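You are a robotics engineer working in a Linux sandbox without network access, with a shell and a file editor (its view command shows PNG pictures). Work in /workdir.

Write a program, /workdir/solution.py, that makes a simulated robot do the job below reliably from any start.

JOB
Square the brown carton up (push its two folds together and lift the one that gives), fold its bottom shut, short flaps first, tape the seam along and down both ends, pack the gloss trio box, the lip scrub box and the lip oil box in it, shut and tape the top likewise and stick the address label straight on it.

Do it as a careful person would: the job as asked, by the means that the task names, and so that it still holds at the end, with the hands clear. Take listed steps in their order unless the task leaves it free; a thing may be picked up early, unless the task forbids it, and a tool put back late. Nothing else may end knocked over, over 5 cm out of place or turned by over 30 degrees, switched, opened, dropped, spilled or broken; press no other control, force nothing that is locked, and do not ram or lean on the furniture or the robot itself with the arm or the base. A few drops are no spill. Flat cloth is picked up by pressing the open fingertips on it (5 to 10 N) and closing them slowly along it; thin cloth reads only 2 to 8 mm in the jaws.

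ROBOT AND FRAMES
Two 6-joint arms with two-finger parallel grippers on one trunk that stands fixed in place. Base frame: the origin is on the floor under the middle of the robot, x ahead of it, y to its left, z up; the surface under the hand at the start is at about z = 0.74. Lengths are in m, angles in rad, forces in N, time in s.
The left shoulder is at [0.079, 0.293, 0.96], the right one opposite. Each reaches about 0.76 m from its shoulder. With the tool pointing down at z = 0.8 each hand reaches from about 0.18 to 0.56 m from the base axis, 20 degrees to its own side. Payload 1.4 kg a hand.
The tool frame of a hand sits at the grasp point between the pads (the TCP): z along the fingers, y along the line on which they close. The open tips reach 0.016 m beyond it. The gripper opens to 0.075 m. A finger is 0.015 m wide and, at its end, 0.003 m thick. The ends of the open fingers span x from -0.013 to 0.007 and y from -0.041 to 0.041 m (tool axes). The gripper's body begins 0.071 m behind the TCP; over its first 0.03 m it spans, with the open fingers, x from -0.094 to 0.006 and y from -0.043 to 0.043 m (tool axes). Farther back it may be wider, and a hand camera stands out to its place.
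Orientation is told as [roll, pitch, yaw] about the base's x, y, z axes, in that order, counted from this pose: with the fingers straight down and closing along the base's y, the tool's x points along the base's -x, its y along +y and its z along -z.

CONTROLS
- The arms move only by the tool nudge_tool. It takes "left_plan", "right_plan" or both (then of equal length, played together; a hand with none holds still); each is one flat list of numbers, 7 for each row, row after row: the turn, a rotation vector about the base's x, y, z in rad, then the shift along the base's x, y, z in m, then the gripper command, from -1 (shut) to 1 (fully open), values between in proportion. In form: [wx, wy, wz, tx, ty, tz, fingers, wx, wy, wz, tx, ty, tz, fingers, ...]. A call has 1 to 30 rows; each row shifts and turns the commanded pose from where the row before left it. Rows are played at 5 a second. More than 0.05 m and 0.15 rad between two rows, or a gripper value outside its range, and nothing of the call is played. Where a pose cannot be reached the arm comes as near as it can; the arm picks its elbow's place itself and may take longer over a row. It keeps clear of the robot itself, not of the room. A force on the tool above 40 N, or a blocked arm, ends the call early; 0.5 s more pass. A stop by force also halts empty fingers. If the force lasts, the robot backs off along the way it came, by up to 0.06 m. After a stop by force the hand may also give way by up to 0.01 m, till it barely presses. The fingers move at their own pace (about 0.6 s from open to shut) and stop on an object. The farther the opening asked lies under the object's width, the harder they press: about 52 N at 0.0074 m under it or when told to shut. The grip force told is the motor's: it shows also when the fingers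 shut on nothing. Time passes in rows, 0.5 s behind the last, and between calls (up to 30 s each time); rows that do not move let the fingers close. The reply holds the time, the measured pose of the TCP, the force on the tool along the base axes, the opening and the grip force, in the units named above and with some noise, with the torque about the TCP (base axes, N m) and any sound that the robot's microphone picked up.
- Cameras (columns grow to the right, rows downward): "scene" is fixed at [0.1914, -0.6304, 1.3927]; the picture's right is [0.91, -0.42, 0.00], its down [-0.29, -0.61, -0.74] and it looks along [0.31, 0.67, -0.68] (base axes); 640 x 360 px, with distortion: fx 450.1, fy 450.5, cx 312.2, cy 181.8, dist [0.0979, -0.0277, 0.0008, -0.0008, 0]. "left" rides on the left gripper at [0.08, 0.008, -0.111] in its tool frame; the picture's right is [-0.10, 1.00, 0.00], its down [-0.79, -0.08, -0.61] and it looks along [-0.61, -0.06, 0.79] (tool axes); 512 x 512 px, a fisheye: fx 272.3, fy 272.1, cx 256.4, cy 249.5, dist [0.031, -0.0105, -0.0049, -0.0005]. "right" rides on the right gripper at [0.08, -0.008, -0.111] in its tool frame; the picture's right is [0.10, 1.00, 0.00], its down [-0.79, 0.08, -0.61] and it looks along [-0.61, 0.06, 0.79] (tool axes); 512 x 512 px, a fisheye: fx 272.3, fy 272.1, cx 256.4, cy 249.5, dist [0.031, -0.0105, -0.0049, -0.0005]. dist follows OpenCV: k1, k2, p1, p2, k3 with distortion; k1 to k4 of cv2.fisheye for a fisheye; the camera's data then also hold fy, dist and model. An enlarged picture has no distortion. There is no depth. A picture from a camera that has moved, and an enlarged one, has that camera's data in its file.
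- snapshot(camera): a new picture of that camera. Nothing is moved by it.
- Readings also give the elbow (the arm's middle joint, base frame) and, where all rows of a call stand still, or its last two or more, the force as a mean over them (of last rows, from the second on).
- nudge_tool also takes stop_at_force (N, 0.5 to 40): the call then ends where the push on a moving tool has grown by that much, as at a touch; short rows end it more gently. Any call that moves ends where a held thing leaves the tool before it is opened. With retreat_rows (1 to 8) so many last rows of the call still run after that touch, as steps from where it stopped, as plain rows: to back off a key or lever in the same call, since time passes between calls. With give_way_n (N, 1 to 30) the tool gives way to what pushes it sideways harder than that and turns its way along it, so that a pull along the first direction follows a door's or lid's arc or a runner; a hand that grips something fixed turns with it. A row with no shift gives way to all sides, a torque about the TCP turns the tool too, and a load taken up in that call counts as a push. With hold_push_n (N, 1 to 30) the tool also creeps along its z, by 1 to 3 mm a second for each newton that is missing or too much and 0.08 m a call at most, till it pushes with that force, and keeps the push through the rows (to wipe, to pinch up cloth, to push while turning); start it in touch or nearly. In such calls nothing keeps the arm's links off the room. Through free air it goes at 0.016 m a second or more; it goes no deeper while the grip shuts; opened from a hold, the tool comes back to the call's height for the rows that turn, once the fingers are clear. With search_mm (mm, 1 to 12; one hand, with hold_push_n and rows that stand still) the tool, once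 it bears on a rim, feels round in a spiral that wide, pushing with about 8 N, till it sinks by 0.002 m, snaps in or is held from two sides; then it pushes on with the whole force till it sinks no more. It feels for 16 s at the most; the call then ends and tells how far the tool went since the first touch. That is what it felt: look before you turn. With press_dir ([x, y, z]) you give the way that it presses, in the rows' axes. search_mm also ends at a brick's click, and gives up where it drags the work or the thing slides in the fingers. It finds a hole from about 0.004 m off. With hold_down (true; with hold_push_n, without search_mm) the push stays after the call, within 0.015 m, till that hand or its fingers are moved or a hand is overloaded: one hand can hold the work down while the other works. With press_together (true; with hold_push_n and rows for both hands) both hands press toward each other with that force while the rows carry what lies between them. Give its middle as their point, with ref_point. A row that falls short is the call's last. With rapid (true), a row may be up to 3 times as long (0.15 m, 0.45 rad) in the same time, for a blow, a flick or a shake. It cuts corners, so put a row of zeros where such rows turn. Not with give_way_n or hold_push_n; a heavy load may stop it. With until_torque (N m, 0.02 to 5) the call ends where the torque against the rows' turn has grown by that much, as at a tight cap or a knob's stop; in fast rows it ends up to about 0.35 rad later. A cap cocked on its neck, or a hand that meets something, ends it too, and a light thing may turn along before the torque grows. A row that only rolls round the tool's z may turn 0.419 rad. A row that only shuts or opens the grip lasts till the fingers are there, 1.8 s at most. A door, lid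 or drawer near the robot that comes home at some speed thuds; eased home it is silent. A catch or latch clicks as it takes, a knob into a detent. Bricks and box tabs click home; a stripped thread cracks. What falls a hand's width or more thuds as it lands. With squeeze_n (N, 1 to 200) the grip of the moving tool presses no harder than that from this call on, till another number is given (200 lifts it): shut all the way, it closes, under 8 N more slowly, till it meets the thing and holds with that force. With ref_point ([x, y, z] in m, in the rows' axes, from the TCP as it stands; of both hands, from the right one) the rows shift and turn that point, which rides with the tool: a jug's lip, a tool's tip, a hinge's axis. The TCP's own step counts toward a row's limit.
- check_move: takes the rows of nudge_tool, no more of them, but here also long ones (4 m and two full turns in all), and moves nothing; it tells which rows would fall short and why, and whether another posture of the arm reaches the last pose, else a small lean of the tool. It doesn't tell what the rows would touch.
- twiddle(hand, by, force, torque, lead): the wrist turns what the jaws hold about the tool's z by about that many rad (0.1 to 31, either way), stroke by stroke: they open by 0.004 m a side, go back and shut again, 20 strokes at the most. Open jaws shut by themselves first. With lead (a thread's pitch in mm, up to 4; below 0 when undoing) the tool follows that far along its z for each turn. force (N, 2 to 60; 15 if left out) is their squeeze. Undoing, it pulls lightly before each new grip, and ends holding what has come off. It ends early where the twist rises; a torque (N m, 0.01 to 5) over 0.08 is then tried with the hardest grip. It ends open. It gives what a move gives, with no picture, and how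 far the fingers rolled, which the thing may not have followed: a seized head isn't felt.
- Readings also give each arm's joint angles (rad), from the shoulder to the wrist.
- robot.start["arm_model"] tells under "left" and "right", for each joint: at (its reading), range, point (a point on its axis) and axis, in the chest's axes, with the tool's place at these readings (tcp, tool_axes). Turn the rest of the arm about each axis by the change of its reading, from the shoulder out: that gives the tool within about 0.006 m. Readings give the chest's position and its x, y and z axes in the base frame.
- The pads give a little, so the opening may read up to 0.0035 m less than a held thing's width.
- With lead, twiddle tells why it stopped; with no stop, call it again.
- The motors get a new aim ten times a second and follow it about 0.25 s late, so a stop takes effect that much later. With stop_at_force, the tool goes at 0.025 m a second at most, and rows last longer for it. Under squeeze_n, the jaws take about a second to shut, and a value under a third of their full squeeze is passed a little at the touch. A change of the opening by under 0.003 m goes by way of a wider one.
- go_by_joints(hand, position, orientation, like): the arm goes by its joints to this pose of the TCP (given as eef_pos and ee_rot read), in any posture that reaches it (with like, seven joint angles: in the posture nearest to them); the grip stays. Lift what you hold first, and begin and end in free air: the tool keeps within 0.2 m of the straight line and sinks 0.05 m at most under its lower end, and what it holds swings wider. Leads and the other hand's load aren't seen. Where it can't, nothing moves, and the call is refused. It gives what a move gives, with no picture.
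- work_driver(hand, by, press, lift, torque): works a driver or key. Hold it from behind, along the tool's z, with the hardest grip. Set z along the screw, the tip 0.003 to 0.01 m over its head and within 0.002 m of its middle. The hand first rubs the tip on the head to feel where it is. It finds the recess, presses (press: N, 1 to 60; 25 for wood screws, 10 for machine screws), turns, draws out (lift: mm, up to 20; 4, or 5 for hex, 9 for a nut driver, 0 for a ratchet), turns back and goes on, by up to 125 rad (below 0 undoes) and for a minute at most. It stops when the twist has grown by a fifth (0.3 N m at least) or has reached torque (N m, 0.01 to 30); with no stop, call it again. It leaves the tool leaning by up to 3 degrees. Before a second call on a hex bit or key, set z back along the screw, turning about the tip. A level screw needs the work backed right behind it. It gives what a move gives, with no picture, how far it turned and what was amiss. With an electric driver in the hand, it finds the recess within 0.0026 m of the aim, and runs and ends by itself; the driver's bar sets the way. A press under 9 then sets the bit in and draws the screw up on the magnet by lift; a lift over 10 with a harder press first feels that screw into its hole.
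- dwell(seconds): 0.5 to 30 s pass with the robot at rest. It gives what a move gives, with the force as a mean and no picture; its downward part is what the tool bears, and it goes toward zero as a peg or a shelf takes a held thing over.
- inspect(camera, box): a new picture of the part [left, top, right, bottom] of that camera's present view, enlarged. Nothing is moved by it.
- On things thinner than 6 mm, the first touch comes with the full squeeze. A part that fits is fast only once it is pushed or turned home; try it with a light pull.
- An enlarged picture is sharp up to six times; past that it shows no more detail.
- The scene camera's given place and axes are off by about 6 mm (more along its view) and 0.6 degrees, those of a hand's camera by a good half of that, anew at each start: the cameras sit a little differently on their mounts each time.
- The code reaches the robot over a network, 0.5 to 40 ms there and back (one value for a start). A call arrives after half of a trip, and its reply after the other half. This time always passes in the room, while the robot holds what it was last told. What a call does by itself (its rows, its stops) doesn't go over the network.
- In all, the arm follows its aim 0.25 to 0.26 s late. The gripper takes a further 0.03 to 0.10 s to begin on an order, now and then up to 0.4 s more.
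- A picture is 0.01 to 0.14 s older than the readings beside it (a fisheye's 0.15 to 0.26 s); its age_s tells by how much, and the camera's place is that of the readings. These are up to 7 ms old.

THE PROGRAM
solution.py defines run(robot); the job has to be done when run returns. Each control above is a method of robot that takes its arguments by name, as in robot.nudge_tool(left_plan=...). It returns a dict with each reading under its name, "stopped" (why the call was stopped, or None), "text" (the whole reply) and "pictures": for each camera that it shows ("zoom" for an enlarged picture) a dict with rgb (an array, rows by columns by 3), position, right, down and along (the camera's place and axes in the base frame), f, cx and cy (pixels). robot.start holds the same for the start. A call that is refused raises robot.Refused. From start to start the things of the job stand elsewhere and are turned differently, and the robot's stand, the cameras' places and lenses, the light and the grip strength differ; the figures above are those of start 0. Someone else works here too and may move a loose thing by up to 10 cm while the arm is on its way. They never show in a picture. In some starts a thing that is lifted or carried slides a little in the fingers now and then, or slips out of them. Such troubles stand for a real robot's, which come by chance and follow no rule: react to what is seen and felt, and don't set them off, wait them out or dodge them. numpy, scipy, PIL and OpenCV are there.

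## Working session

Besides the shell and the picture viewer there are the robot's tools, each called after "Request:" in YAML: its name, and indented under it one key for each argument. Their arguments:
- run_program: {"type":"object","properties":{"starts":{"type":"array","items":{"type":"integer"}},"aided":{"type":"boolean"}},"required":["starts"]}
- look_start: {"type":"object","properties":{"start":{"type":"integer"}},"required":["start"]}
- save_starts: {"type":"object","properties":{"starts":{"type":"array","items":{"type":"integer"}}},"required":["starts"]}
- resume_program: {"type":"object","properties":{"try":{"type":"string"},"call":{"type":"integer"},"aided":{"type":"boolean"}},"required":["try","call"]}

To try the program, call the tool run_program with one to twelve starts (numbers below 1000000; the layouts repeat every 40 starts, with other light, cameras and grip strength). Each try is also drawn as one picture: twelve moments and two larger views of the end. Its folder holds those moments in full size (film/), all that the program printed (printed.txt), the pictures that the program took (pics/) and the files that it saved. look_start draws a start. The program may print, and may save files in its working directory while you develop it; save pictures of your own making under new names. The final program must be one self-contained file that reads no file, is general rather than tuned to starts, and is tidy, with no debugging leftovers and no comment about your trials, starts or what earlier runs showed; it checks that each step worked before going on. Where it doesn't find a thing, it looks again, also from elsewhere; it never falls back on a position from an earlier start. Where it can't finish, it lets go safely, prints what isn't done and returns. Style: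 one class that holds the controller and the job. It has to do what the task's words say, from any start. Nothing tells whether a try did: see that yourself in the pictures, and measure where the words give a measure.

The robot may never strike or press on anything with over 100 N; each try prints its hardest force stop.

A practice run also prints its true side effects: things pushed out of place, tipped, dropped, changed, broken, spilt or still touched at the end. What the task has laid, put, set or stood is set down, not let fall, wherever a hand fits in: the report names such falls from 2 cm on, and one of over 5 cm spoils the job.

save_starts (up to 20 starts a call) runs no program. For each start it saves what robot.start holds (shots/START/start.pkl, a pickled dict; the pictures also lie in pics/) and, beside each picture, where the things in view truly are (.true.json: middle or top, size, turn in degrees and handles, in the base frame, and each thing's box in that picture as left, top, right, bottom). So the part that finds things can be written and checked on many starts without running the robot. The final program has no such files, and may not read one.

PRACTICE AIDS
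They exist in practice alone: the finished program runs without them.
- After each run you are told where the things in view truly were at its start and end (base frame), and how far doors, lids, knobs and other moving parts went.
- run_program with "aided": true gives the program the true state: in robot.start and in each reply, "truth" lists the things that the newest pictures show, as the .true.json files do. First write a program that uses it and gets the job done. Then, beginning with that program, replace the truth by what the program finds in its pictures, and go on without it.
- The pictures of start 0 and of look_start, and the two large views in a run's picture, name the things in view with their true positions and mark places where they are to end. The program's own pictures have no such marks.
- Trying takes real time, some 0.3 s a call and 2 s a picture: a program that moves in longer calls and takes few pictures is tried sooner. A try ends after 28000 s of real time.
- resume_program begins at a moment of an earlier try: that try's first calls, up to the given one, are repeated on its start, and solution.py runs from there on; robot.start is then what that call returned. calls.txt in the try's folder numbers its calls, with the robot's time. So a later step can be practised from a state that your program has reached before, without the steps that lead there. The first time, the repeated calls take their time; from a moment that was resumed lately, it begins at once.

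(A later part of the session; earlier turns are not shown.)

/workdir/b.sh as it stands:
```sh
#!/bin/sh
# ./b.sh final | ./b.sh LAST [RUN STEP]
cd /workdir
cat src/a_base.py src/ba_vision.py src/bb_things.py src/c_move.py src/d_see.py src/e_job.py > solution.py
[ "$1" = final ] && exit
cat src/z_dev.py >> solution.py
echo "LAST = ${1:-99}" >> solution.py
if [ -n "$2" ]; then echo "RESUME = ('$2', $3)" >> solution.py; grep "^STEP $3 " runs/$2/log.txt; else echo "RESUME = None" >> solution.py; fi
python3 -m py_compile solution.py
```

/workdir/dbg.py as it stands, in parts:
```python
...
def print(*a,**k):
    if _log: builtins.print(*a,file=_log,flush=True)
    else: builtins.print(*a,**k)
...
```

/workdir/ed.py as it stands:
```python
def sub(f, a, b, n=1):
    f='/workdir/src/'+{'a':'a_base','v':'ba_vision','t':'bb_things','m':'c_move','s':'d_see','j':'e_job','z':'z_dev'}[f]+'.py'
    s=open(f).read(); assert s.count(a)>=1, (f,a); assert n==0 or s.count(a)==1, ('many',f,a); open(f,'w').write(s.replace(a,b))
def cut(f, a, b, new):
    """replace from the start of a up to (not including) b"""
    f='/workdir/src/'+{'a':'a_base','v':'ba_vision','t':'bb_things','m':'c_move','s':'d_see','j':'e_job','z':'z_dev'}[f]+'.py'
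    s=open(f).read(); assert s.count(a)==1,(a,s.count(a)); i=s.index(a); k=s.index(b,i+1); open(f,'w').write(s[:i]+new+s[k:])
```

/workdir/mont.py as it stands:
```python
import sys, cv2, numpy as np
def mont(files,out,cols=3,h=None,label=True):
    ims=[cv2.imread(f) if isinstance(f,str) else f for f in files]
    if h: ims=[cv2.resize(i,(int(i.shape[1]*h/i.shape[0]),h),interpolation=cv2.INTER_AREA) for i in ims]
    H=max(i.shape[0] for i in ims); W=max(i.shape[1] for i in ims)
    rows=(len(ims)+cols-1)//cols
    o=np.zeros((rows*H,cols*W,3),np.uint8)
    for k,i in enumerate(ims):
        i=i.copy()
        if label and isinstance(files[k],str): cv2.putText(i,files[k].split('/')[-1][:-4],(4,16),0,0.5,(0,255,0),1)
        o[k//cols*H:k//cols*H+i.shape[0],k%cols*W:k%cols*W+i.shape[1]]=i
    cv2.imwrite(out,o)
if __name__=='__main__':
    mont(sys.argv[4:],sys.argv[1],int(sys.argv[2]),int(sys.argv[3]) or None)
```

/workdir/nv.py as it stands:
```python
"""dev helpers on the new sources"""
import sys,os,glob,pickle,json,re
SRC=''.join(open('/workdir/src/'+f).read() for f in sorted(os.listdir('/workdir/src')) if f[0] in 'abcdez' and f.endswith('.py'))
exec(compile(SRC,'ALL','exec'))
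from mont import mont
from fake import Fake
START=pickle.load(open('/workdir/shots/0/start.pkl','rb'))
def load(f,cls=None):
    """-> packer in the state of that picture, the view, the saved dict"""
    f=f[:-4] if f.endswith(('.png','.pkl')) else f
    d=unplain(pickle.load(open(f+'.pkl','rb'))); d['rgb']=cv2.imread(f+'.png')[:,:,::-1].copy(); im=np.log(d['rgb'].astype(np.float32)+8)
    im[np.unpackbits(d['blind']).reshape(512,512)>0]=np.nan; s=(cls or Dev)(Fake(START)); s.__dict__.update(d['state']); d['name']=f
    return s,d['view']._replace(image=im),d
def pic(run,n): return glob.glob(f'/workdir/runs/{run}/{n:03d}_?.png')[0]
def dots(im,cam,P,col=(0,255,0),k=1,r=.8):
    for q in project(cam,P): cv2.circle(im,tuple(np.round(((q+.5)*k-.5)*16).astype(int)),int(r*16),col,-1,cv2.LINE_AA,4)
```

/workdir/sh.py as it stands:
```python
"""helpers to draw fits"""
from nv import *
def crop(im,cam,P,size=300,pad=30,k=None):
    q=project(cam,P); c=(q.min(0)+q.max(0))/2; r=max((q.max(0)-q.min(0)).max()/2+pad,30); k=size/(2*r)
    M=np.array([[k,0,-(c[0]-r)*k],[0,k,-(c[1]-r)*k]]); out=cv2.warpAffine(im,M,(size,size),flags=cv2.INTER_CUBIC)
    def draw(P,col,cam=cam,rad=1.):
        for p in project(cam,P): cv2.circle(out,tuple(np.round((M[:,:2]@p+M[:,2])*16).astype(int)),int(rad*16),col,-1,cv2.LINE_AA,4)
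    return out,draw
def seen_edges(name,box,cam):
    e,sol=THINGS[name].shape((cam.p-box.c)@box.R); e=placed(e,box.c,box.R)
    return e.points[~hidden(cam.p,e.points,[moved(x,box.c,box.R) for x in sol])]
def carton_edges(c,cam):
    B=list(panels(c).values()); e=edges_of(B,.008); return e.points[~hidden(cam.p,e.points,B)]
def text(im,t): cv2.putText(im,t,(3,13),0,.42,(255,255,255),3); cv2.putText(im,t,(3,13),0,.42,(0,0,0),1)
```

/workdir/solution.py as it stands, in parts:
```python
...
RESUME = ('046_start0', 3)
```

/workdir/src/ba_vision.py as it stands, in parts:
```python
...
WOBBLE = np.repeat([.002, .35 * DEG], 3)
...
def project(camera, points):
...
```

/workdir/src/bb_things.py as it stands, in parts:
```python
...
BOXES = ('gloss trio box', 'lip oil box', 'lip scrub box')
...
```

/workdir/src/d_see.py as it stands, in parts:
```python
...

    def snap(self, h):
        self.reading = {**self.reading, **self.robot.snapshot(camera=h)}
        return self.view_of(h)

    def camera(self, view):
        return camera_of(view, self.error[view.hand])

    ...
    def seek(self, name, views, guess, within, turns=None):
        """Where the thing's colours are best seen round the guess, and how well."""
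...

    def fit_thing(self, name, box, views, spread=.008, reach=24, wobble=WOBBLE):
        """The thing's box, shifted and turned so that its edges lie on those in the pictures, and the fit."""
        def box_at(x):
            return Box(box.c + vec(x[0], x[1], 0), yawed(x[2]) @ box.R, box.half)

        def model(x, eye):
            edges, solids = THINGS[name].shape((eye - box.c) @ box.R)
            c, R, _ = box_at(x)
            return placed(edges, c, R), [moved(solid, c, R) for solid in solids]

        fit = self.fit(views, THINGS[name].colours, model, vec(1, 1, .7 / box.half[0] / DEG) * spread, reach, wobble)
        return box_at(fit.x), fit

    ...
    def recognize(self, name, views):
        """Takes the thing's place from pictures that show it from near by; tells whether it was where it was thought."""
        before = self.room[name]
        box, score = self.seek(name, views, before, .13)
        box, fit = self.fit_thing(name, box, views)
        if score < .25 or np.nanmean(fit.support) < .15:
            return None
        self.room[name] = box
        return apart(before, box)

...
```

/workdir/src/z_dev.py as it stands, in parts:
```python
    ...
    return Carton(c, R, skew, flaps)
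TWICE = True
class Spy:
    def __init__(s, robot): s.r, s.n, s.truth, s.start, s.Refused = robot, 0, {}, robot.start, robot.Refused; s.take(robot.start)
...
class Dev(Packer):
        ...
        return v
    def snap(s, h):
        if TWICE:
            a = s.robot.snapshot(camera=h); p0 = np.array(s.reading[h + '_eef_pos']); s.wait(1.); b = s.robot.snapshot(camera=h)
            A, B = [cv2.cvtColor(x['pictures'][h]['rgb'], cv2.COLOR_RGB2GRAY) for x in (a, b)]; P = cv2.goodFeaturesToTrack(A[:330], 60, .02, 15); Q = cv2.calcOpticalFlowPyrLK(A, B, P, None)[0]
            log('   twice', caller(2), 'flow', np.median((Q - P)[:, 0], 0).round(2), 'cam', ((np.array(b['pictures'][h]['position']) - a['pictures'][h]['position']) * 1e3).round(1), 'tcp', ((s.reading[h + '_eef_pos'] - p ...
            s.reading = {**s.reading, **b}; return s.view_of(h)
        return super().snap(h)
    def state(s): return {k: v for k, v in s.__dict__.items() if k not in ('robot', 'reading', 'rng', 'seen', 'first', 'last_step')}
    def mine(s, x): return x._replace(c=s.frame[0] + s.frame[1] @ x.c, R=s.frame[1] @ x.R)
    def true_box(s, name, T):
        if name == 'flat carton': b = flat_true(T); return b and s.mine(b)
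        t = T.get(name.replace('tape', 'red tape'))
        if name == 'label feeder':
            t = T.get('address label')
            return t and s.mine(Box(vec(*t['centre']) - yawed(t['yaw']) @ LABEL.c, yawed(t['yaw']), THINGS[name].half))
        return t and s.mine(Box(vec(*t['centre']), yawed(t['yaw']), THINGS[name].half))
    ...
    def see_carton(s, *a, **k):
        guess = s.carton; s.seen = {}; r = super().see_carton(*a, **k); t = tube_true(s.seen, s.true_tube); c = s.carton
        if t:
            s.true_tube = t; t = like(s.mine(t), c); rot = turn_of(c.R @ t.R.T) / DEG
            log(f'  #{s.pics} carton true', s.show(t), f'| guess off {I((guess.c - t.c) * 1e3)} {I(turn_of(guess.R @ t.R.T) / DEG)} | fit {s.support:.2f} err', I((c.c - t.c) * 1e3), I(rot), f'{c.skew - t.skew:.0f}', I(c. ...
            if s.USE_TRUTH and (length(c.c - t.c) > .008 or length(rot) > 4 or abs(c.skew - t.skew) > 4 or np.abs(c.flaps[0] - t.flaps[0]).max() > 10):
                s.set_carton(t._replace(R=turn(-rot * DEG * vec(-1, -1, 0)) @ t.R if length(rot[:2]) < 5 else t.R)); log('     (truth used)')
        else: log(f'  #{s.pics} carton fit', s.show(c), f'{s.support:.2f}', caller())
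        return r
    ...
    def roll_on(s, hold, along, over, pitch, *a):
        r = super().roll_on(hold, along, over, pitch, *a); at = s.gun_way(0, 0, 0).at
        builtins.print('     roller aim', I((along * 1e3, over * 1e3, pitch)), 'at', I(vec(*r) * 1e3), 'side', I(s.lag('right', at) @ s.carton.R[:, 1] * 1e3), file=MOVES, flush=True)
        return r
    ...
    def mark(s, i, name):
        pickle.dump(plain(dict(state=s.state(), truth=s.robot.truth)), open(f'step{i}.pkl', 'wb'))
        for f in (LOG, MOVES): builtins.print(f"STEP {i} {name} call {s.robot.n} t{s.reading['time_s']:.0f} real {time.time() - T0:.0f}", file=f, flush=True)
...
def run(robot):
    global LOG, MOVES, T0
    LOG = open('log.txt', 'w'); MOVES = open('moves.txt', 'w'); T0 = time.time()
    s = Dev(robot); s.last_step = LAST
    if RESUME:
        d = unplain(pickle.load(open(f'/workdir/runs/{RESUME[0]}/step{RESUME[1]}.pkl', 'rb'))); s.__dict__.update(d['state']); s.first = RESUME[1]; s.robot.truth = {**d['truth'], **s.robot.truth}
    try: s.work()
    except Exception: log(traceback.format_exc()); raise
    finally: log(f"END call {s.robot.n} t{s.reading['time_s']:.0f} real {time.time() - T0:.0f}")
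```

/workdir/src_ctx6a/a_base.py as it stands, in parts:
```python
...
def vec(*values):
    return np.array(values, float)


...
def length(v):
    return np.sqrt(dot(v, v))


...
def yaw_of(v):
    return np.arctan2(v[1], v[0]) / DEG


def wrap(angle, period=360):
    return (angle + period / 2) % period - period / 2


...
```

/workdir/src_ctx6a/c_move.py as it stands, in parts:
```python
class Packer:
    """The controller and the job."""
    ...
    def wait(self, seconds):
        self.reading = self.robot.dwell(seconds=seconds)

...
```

```bash
cd /workdir; cut -c1-210 runs/047_start0/log.txt; ls runs/047_start0 | head -40 | tr '\n' ' '; ls runs/047_start0/film | tr '\n' ' '
```

```text
STEP 3 stand the carton bottom up call 0 t284 real 0
   twice see_carton:1122<see_carton:1894 flow [-1.11  0.52] cam [-0.2  0.  -0.1] tcp [-0.4  0.1 -0.2] 0.151
   twice see_carton:1122<see_carton:1894 flow [-1.22 -0.62] cam [0.  0.1 0.2] tcp [0.2 0.1 0.3] 0.241
  #41 carton true 368,-26,871 u-1,-100,0 skew -2 flaps 0,0,0,0/0,0,0,1 | guess off 12,6,-1 0,0,1 | fit 0.44 err 4,0,-1 0,0,0 1 0,0,-3,1 stand_up:1396
STEP 4 fold the bottom's short flaps call 16 t325 real 48
   twice see_carton:1122<see_carton:1894 flow [-0.43 -0.51] cam [ 0.2 -0.2  0.1] tcp [ 0.2 -0.2  0.1] 0.154
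   twice see_carton:1122<see_carton:1894 flow [ 1.07 -2.14] cam [0.4 0.6 0.3] tcp [0.2 0.5 0.6] 0.244
  #43 carton true 368,-28,871 u0,-100,0 skew 1 flaps 85,83,0,0/0,0,0,1 | guess off 4,2,-1 0,0,-1 | fit 0.41 err 0,2,-1 0,0,1 -1 0,1,-4,4 fold_short_flaps:1521
STEP 5 fold the bottom's long flaps call 57 t430 real 151
   twice see_carton:1122<see_carton:1894 flow [0.63 0.76] cam [ 0.1 -0.1  0.4] tcp [-0.1 -0.2  0.3] 0.159
   twice see_carton:1122<see_carton:1894 flow [-0.32  0.55] cam [-0.1  0.   0.2] tcp [-0.1  0.   0.1] 0.244
  #45 carton true 417,-36,871 u85,-53,0 skew 2 flaps 84,83,0,1/0,0,0,1 | guess off 3,-4,-1 0,0,0 | fit 0.44 err 5,0,-1 0,0,0 -1 0,0,-4,2 place_carton:1431
   twice see_carton:1122<see_carton:1894 flow [-0.24  0.82] cam [-0.2 -0.1  0.1] tcp [ 0.1 -0.1  0.1] 0.182
   twice see_carton:1122<see_carton:1894 flow [ 1.74 -0.31] cam [ 0.1 -0.1  0.3] tcp [ 0.  -0.1  0.2] 0.234
  #47 carton true 419,-42,871 u84,-54,0 skew 2 flaps 89,89,52,51/0,0,0,1 | guess off 3,6,-1 0,0,1 | fit 0.50 err 7,-1,-1 0,0,0 -0 -3,-7,0,0 fold_long_flaps:1529
STEP 6 tape the bottom call 101 t535 real 265
   twice locate:1094<take_gun:1542 flow [ 0.66 -0.32] cam [ 0.  -0.1  0.1] tcp [ 0.  -0.1  0.1] 0.243
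  #48 recognize tape gun 0.46 0.61 moved 7 err 4,0 0.1 at 435,-439 4 locate:1094
   twice pick:1148<shift_gun:1536 flow [0.06 0.11] cam [ 0.  -0.3 -0.5] tcp [ 0.  -0.1 -0.3] 0.241
  #49 recognize tape gun 0.46 0.61 moved 3 err 4,-1 0.9 at 435,-440 5 pick:1148
   twice locate:1094<shift_gun:1538 flow [-0.67 -0.14] cam [ 0.1  0.2 -0.1] tcp [ 0.   0.1 -0.2] 0.235
  #50 recognize tape gun 0.65 0.58 moved 13 err 3,-1 0.3 at 445,-434 50 locate:1094
   twice pick:1148<take_gun:1549 flow [-0.21  0.  ] cam [ 0.1 -0.2  0. ] tcp [ 0.1 -0.3  0. ] 0.218
  #51 recognize tape gun 0.55 0.53 moved 2 err 3,-2 -0.1 at 445,-435 50 pick:1148
   twice tape:1651<logged:1919 flow [-0.02  0.21] cam [-0.1  0.1  0. ] tcp [-0.2  0.1  0. ] 0.241
   twice see_carton:1122<see_carton:1894 flow [ 1.2  -0.16] cam [ 0.1 -0.7  0.6] tcp [ 0.3 -0.9  0.7] 0.16
   twice see_carton:1122<see_carton:1894 flow [0.76 0.65] cam [-0.1  0.1  0.3] tcp [-0.2  0.1  0.4] 0.234
  #54 carton true 418,-45,870 u84,-54,0 skew 2 flaps 90,90,90,90/0,0,-1,2 | guess off 8,2,0 0,0,0 | fit 0.31 err 4,1,0 0,0,0 -1 -4,-9,-1,1 tape:1655
STEP 7 next call 191 t715 real 477
END call 193 t723 real 483
040_l.pkl 040_l.png 041_r.pkl 041_r.png 042_l.pkl 042_l.png 043_r.pkl 043_r.png 044_l.pkl 044_l.png 045_r.pkl 045_r.png 046_l.pkl 046_l.png 047_r.pkl 047_r.png 048_r.pkl 048_r.png 049_r.pkl 049_r.png 050_r.pkl 050_r.png 051_r.pkl 051_r.png 052_r.pkl 052_r.png 053_l.pkl 053_l.png 054_r.pkl 054_r.png calls.txt film film.png log.txt moves.txt pics printed.txt solution.py step3.pkl step4.pkl 00_0s.png 01_26s.png 02_58s.png 03_86s.png 04_140s.png 05_176s.png 06_230s.png 07_297s.png 08_377s.png 09_476s.png 10_593s.png 11_723s.png 
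```

View /workdir/runs/047_start0/film.png

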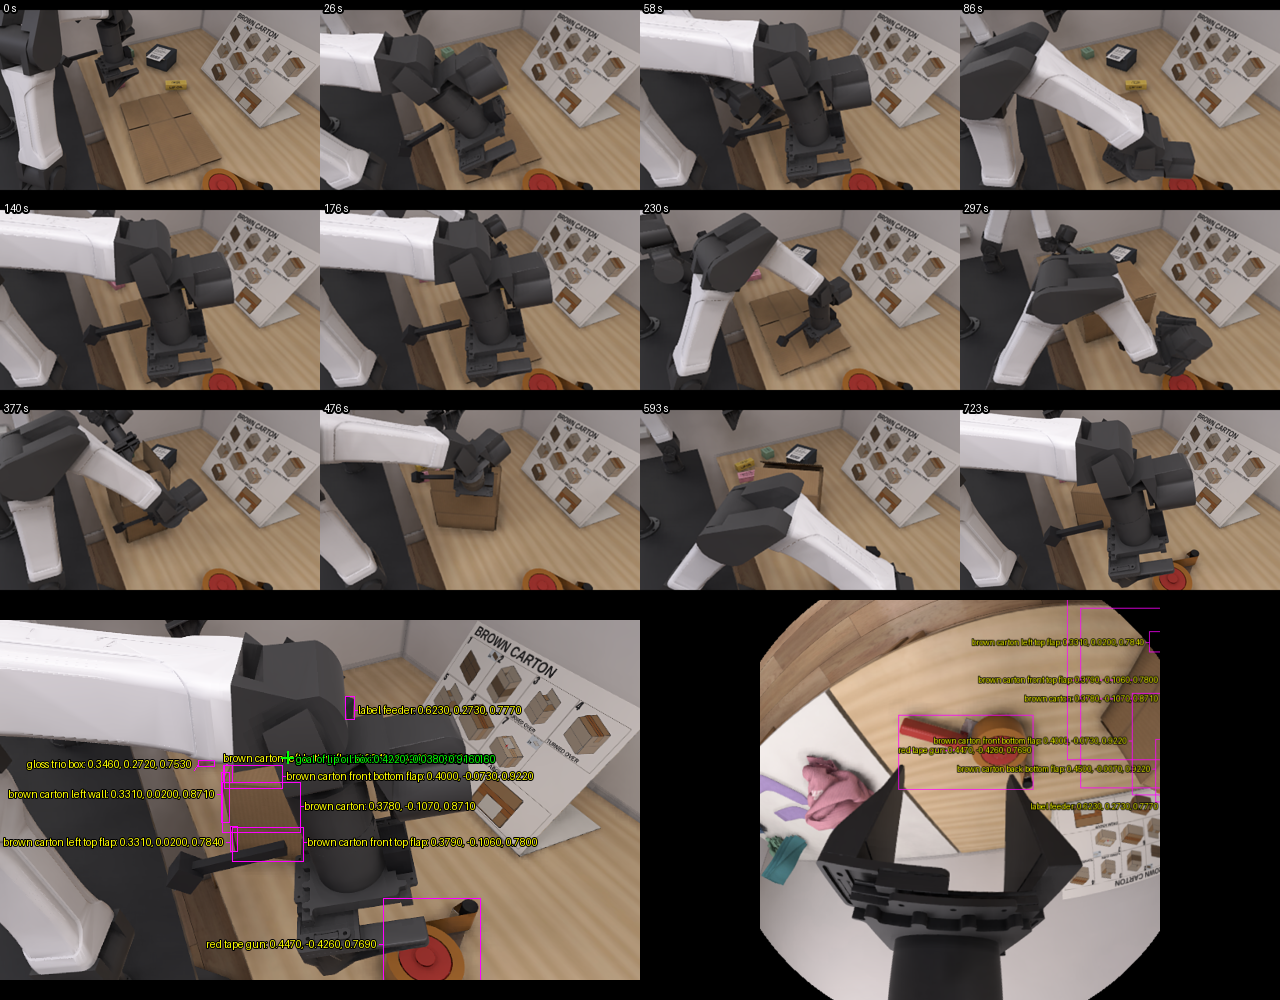

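```bash
cd /workdir; python3 mont.py v/m.png 3 512 runs/047_start0/052_r.png runs/047_start0/053_l.png runs/047_start0/054_r.png; grep -A200 "STEP 6" runs/047_start0/moves.txt | grep "roller\|heard" | sed 's/.*heard/heard/' | tr -s ' ' | tr '\n' ';' | sed 's/roller aim//g'
```

```text
  -165,-45,72 at -166,-45 side 5;  -150,-45,72 at -151,-45 side 2;  -138,-45,72 at -137,-44 side 0;  -126,-45,72 at -123,-48 side 2;  -123,-35,72 at -124,-21 side -7;  -123,-25,72 at -124,-16 side -4;  -123,-15,72 at -124,-6 side -2;  -123,-5,72 at -120,2 side -2;  -123,10,72 at -125,8 side -2;  -119,20,72 at -118,9 side 2;  -108,18,72 at -97,12 side -2;heard: rip;  -98,12,75 at -96,7 side 0;heard: rip;  -83,12,75 at -76,9 side 5;heard: rip;  -63,12,76 at -61,8 side 4;heard: rip;  -41,12,78 at -38,9 side 4;heard: rip;  -18,12,78 at -12,9 side 3;heard: rip;  7,12,71 at 7,10 side 3;heard: rip;  32,12,62 at 36,10 side 1;heard: rip;  52,12,54 at 54,9 side -1;heard: rip;  72,12,47 at 72,9 side 1;heard: rip;  92,12,42 at 92,10 side 3;  98,10,40 at 97,10 side 1;heard: rip;  104,10,40 at 101,10 side 1;  110,10,40 at 109,10 side 0;  116,10,40 at 128,-9 side 4;heard: rip;  128,-14,40 at 123,-26 side 8;  123,-26,40 at 122,-26 side 0;  122,-38,40 at 122,-35 side -1;heard: rip;  122,-50,40 at 122,-49 side -1;heard: snap;  122,-50,48 at 122,-48 side 0;
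```

View /workdir/v/m.png

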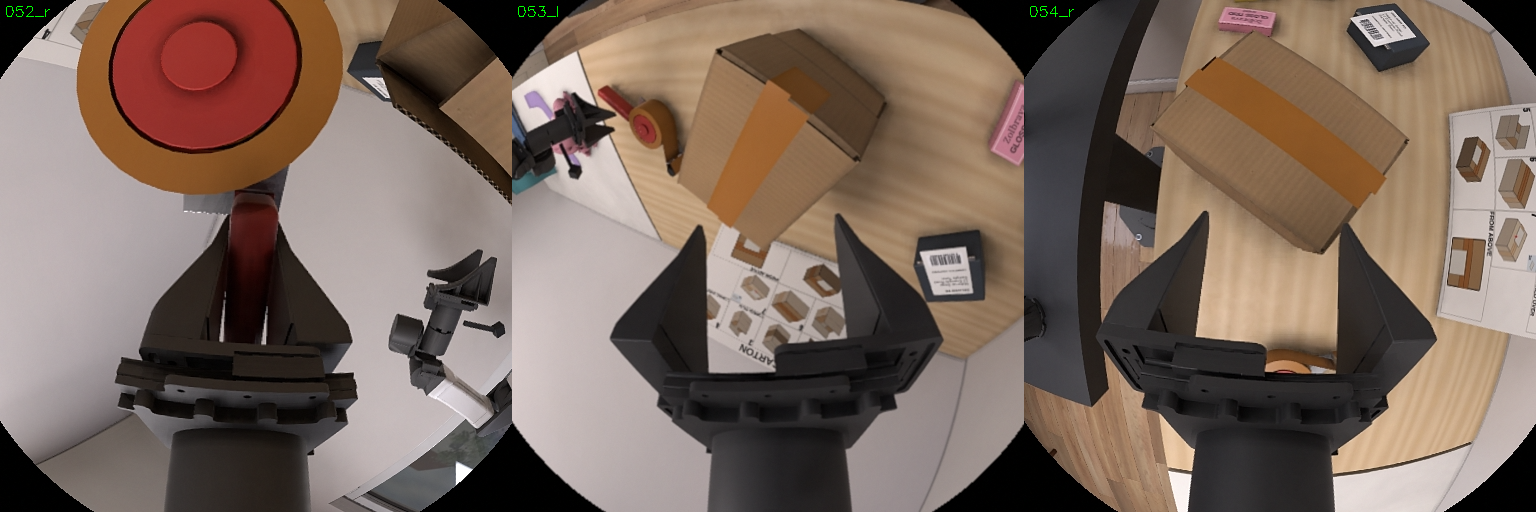

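```bash
cd /workdir; python3 - <<'EOF'
from ed import *
sub('s',"""    def snap(self, h):
""","""    def snap(self, h):
        self.wait(.5)
""")
cut('z',"    def snap(s, h):","    def state(s):","")
sub('z',"TWICE = True\n","")
EOF
./b.sh 16 047_start0 7; wc -l runs/047_start0/calls.txt; tail -4 runs/047_start0/calls.txt; head -2 runs/047_start0/calls.txt; cp -r src src_ctx6b
```

```text
STEP 7 next call 191 t715 real 477
318 runs/047_start0/calls.txt
315 714.9 s dwell
316 714.9 s snapshot
317 719.5 s nudge_tool
318 723.4 s nudge_tool
1 4.1 s nudge_tool
2 6.2 s nudge_tool
```

```bash
cd /workdir; python3 - <<'EOF'
from ed import *
sub('z',"dict(state=s.state(), truth=s.robot.truth)), open(f'step{i}.pkl'","dict(state=s.state(), truth=s.robot.truth, n=s.robot.n)), open(f'step{i}.pkl'")
sub('z',"s.first = RESUME[1];","s.first = RESUME[1]; s.robot.n = d.get('n', 316);")
EOF
./b.sh 16 047_start0 7
```

```text
STEP 7 next call 191 t715 real 477
```

Request:
resume_program:
  try: "047_start0"
  call: 316
  aided: true

```text
start 0: the program ran to its end; ended at 1034 s after 133 calls; force stops 1, the hardest at 44 N; side effects: none; picture: runs/048_start0/film.png
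truly, at the start (base frame, m): brown carton middle [0.449, -0.05, 0.742], turned -96.0 degrees; gloss trio box middle [0.356, 0.224, 0.753], turned 102.0 degrees; brown carton inside top [0.404, -0.046, 0.823], turned -96.0 degrees; lip scrub box middle [0.492, 0.42, 0.76], turned 102.0 degrees; lip oil box middle [0.598, 0.069, 0.756], turned -23.0 degrees; address label middle [0.602, 0.258, 0.815], turned -55.0 degrees; brown carton left bottom flap middle [0.365, -0.012, 0.748], turned to 0.0 degrees (shut 90.0, open 0.0); brown carton front bottom flap middle [0.358, -0.042, 0.742], turned to 0.0 degrees (shut 90.0, open 0.0); brown carton back bottom flap middle [0.342, -0.201, 0.751], turned to 0.0 degrees (shut 90.0, open 0.0); brown carton left wall middle [0.452, -0.02, 0.748], turned to 2.0 degrees (shut 90.0, open 0.0); brown carton right bottom flap middle [0.343, -0.231, 0.745], turned to -0.0 degrees (shut 90.0, open 0.0); brown carton back wall middle [0.433, -0.21, 0.751], turned to 178.0 degrees (shut 90.0, open 0.0); brown carton right wall middle [0.43, -0.24, 0.745], turned to 2.0 degrees (shut 90.0, open 0.0); brown carton left top flap middle [0.539, -0.029, 0.748], turned to 0.0 degrees (shut 90.0, open 0.0); label feeder middle [0.623, 0.273, 0.777], turned -55.0 degrees; brown carton front top flap middle [0.54, -0.059, 0.742], turned to 0.0 degrees (shut 90.0, open 0.0)
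truly, at the end (base frame, m): brown carton middle [0.333, -0.015, 0.905], turned 81.0 degrees; address label middle [0.602, 0.258, 0.815], turned -55.0 degrees; brown carton right wall middle [0.351, 0.093, 0.823], turned to 92.1 degrees (shut 90.0, open 0.0); brown carton right top flap middle [0.437, 0.078, 0.824], turned to 0.6 degrees (shut 90.0, open 0.0); red tape gun middle [0.464, -0.408, 0.769], turned -9.0 degrees; brown carton front bottom flap middle [0.258, -0.002, 0.874], turned to 51.2 degrees (shut 90.0, open 0.0); brown carton left wall middle [0.315, -0.128, 0.824], turned to 92.1 degrees (shut 90.0, open 0.0); brown carton left top flap middle [0.401, -0.142, 0.823], turned to 0.1 degrees (shut 90.0, open 0.0); brown carton front top flap middle [0.405, -0.026, 0.871], turned to 56.7 degrees (shut 90.0, open 0.0); brown carton left bottom flap middle [0.274, -0.08, 0.822], turned to 88.8 degrees (shut 90.0, open 0.0); brown carton back bottom flap middle [0.257, -0.008, 0.773], turned to 50.6 degrees (shut 90.0, open 0.0); label feeder middle [0.623, 0.273, 0.777], turned -55.0 degrees; brown carton back wall middle [0.332, -0.021, 0.742], turned to 87.9 degrees (shut 90.0, open 0.0); brown carton back top flap middle [0.422, -0.035, 0.742], turned to 0.9 degrees (shut 90.0, open 0.0)
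truly, parts that move: brown carton left bottom flap turns from 90 (shut) to 0 (open) degrees: 0 at the start, 0 to 138.4 on the way, 88.8 at the end; brown carton front bottom flap turns from 90 (shut) to 0 (open) degrees: 0 at the start, 0 to 90.3 on the way, 51.2 at the end; brown carton back bottom flap turns from 90 (shut) to 0 (open) degrees: 0 at the start, 0 to 90.3 on the way, 50.6 at the end; brown carton left wall turns from 90 (shut) to 0 (open) degrees: 2 at the start, 2 to 92.3 on the way, 92.1 at the end; brown carton right bottom flap turns from 90 (shut) to 0 (open) degrees: -0 at the start, -0 to 142 on the way, 88.8 at the end; brown carton back wall turns from 90 (shut) to 0 (open) degrees: 178 at the start, 87.7 to 178 on the way, 87.9 at the end; brown carton right wall turns from 90 (shut) to 0 (open) degrees: 2 at the start, 2 to 92.3 on the way, 92.1 at the end; brown carton left top flap turns from 90 (shut) to 0 (open) degrees: 0 at the start, 0 to 0.5 on the way, 0.1 at the end
Trying to fold the top's short flaps: a move was stopped (stopped in row 3 (right hand): the force on the tool passed its limit at 44 N (the readings are from after the stop); the commanded pose is now the measured one).
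Not done: fold the top's short flaps; fold the top's long flaps; tape the top; put the tape gun back; stick the label on
```

```bash
cd /workdir; cut -c1-210 runs/048_start0/log.txt | grep -v "^left_\|^right_\|^time" | head -30
```

```text
STEP 7 tip the carton on its end call 316 t714 real 0
  #56 carton true 417,-39,853 u2,2,-100 skew 2 flaps 88,88,52,52/1,0,0,0 | guess off -37,19,2 -1,1,18 | fit 0.22 err -65,42,1 -1,1,0 -1 -2,-6,37,39 tip_over:1405
     (truth used)
STEP 8 stand the carton on its bottom call 329 t752 real 44
  #58 carton true 391,-11,827 u98,-21,0 skew -0 flaps 0,1,0,1/88,88,61,52 | guess off -11,-9,15 28,-7,-4 | fit 0.18 err -3,-14,15 29,-6,1 -2 0,3,-3,-1 tip_over:1405
     (truth used)
STEP 9 pack the gloss trio box call 343 t796 real 94
  #60 carton true 372,-37,839 u0,-100,0 skew -0 flaps 0,1,1,1/88,88,56,54 | guess off 8,17,-12 0,-3,0 | fit 0.44 err 10,1,3 0,-3,0 0 0,1,-3,3 place_carton:1432
     (truth used)
  #61 recognize gloss trio box 0.69 0.62 moved 1 err 1,3 0.1 at 341,270 -6 locate:1095
  #62 recognize gloss trio box 0.67 0.63 moved 5 err 5,1 -0.5 at 345,268 -7 pick:1149
STEP 10 pack the lip oil box call 376 t868 real 215
  #64 recognize lip oil box 0.53 0.51 moved 6 err 1,3 -0.1 at 346,371 14 locate:1095
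  #65 recognize lip oil box 0.45 0.49 moved 4 err 5,3 -0.2 at 351,370 14 pick:1149
STEP 11 pack the lip scrub box call 396 t913 real 302
  #67 recognize lip scrub box 0.63 0.49 moved 2 err 3,3 -0.4 at 490,418 -79 locate:1095
  #68 recognize lip scrub box 0.59 0.48 moved 0 err 3,3 -0.5 at 490,418 -79 pick:1149
STEP 12 fold the top's short flaps call 417 t957 real 378
STOP sink_short_flaps:1509<fold_short_flaps:1521 time_s: 1025.1
{'left': ['-39,20,105,30,111,49', '-38,20,107,28,111,49'], 'right': ['29,12,115,31,65,-58', '28,13,117,29,65,-58']} {'left': '-38,15,103,32,109,48', 'right': '28,7,112,38,69,-57'}
TROUBLE a move was stopped (stopped in row 3 (right hand): the force on the tool passed its limit at 44 N (the readings are from after the stop); the commanded pose is now the measured one) ['fold_short_flaps:1
END call 449 t1034 real 473
```

View /workdir/runs/048_start0/film.png

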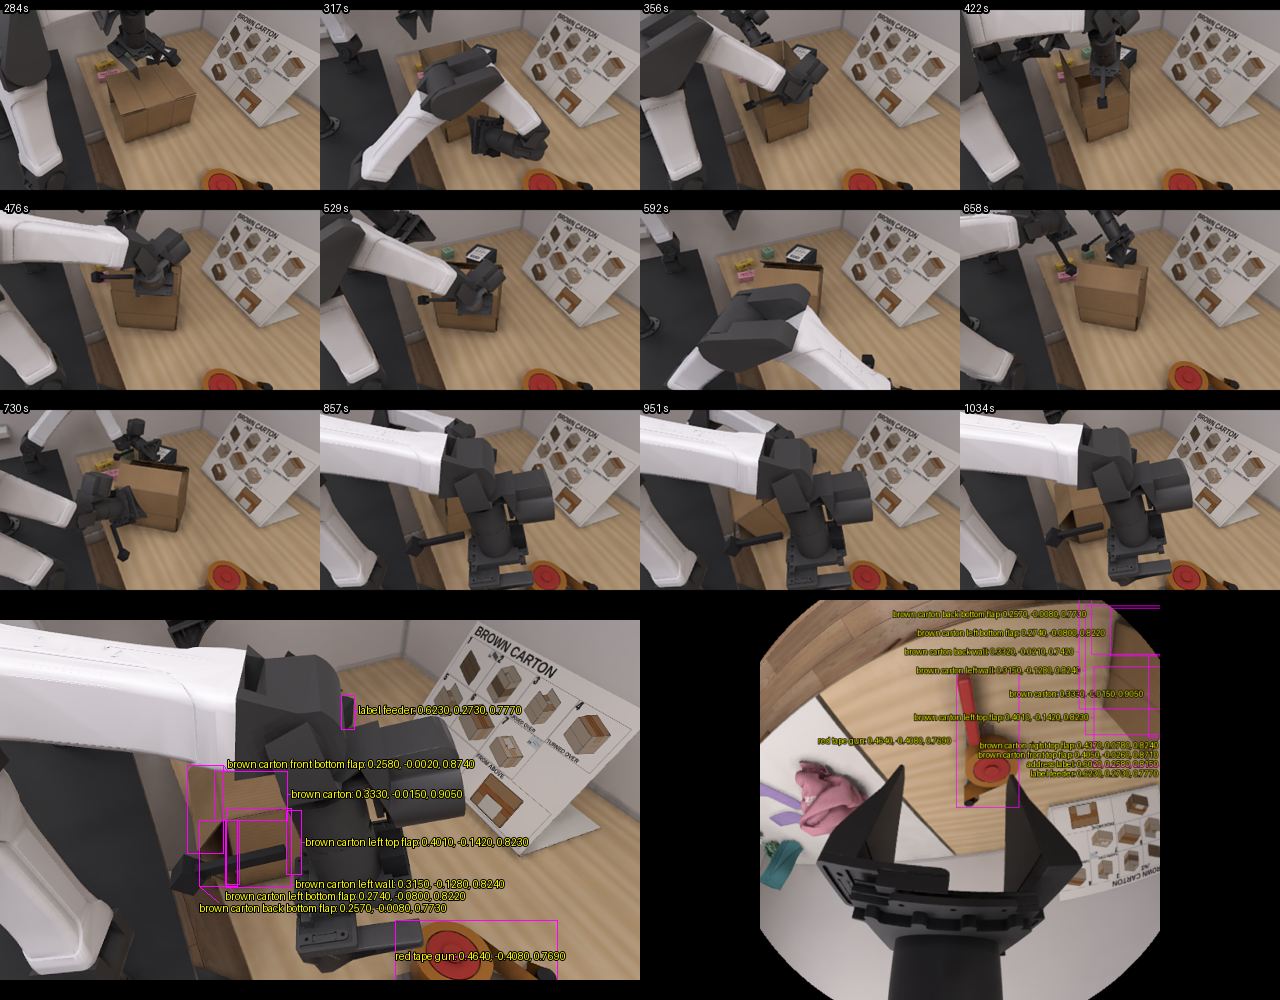

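```bash
cd /workdir; cat > t36.py <<'EOF'
from sh import *
C=[]
for f in sorted(glob.glob('runs/04[68]_*/0[2-6]?_l.png')):
    s,v,d=load(f)
    if not d['where'].startswith(('pick','locate')): continue
    cam=s.camera(v); names=[n for n in BOXES if n in d['fresh'] and n in s.room]
    if not names: continue
    name=min(names,key=lambda n:length(project(cam,s.room[n].c)-(256,170)))
    if length(cam.p-s.room[name].c)>.3: continue
    b,sc=s.seek(name,[v],s.room[name],.13)
    if sc>.28: C.append((s,v,name,b,s.true_box(name,d['truth']),d['where'][0],f))
def stat(B,t):
    E=np.array([[*(b.c-c[4].c)[:2]*1e3,wrap(yaw_of(b.R[:,0])-yaw_of(c[4].R[:,0]),90)] for b,c in zip(B,C)]); p=np.array([c[5]=='p' for c in C])
    print(t,'rms',np.sqrt((E**2).mean(0)).round(1),'max',np.abs(E).max(0).round(1),'pick rms',np.sqrt((E[p]**2).mean(0)).round(1),flush=True)
stat([c[3] for c in C],'seek')
for sp,reach,z in ((.008,24,.002),(.004,14,.002),(.004,14,.012),(.008,24,.012),(.003,14,.02)):
    R=[Packer.fit_thing(s,name,b,[v],sp,reach,WOBBLE*vec(1,1,z/.002,1,1,1)) for s,v,name,b,t,w,f in C]; stat([r[0] for r in R],(sp,reach,z))
print([(c[6][5:8],c[5],round((r[1].cameras[0].p-c[0].camera(c[1]).p)[2]*1e3)) for r,c in zip(R,C) if c[5]=='p' or c[6][7]=='8'])
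EOF
OMP_NUM_THREADS=1 python3 t36.py
```

```text
seek rms [3.2 3.3 2.8] max [7.9 7.7 9. ] pick rms [3.3 4.2 1.2]
(0.008, 24, 0.002) rms [3.1 3.4 0.7] max [ 9.3 10.1  1.6] pick rms [4.3 3.9 0.5]
(0.004, 14, 0.002) rms [2.9 2.8 0.8] max [8.4 5.5 2.7] pick rms [4.  2.2 0.6]
(0.004, 14, 0.012) rms [4.6 4.7 0.8] max [14.5  8.9  3.3] pick rms [3.5 4.9 0.5]
(0.008, 24, 0.012) rms [6.3 5.7 0.9] max [23.  10.7  3.5] pick rms [4.2 6.  0.6]
(0.003, 14, 0.02) rms [4.2 4.5 0.9] max [12.8  8.   3.8] pick rms [3.4 4.9 0.5]
[('046', 'p', 13), ('046', 'p', 6), ('046', 'p', 9), ('046', 'p', 10), ('046', 'p', 15), ('046', 'p', 12), ('046', 'p', 11), ('046', 'p', 24), ('046', 'p', 20), ('046', 'p', 25), ('046', 'p', 8), ('048', 'l', 15), ('048', 'p', 6), ('048', 'l', 7), ('048', 'p', 11), ('048', 'l', 9), ('048', 'p', 12)]
```

```bash
cd /workdir; python3 - <<'EOF'
from ed import *
sub('s',"def fit_thing(self, name, box, views, spread=.008, reach=24, wobble=WOBBLE):","def fit_thing(self, name, box, views, spread, reach, wobble=WOBBLE):")
sub('s',"box, fit = self.fit_thing(name, box, views)","box, fit = self.fit_thing(name, box, views, *((.004, 14) if name in BOXES else (.008, 24)))")
sub('s',"if score < .25 or np.nanmean","if score < .24 or np.nanmean")
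sub('z',"(length(c.c - t.c) > .008 or length(rot) > 4 or abs(c.skew - t.skew) > 4 or np.abs(c.flaps[0] - t.flaps[0]).max() > 10)","(length(c.c - t.c) > .012 or length(rot) > 5 or abs(c.skew - t.skew) > 6 or np.abs(c.flaps[0] - t.flaps[0]).max() > 15)")
EOF
./b.sh 16
```

```text
(no output)
```

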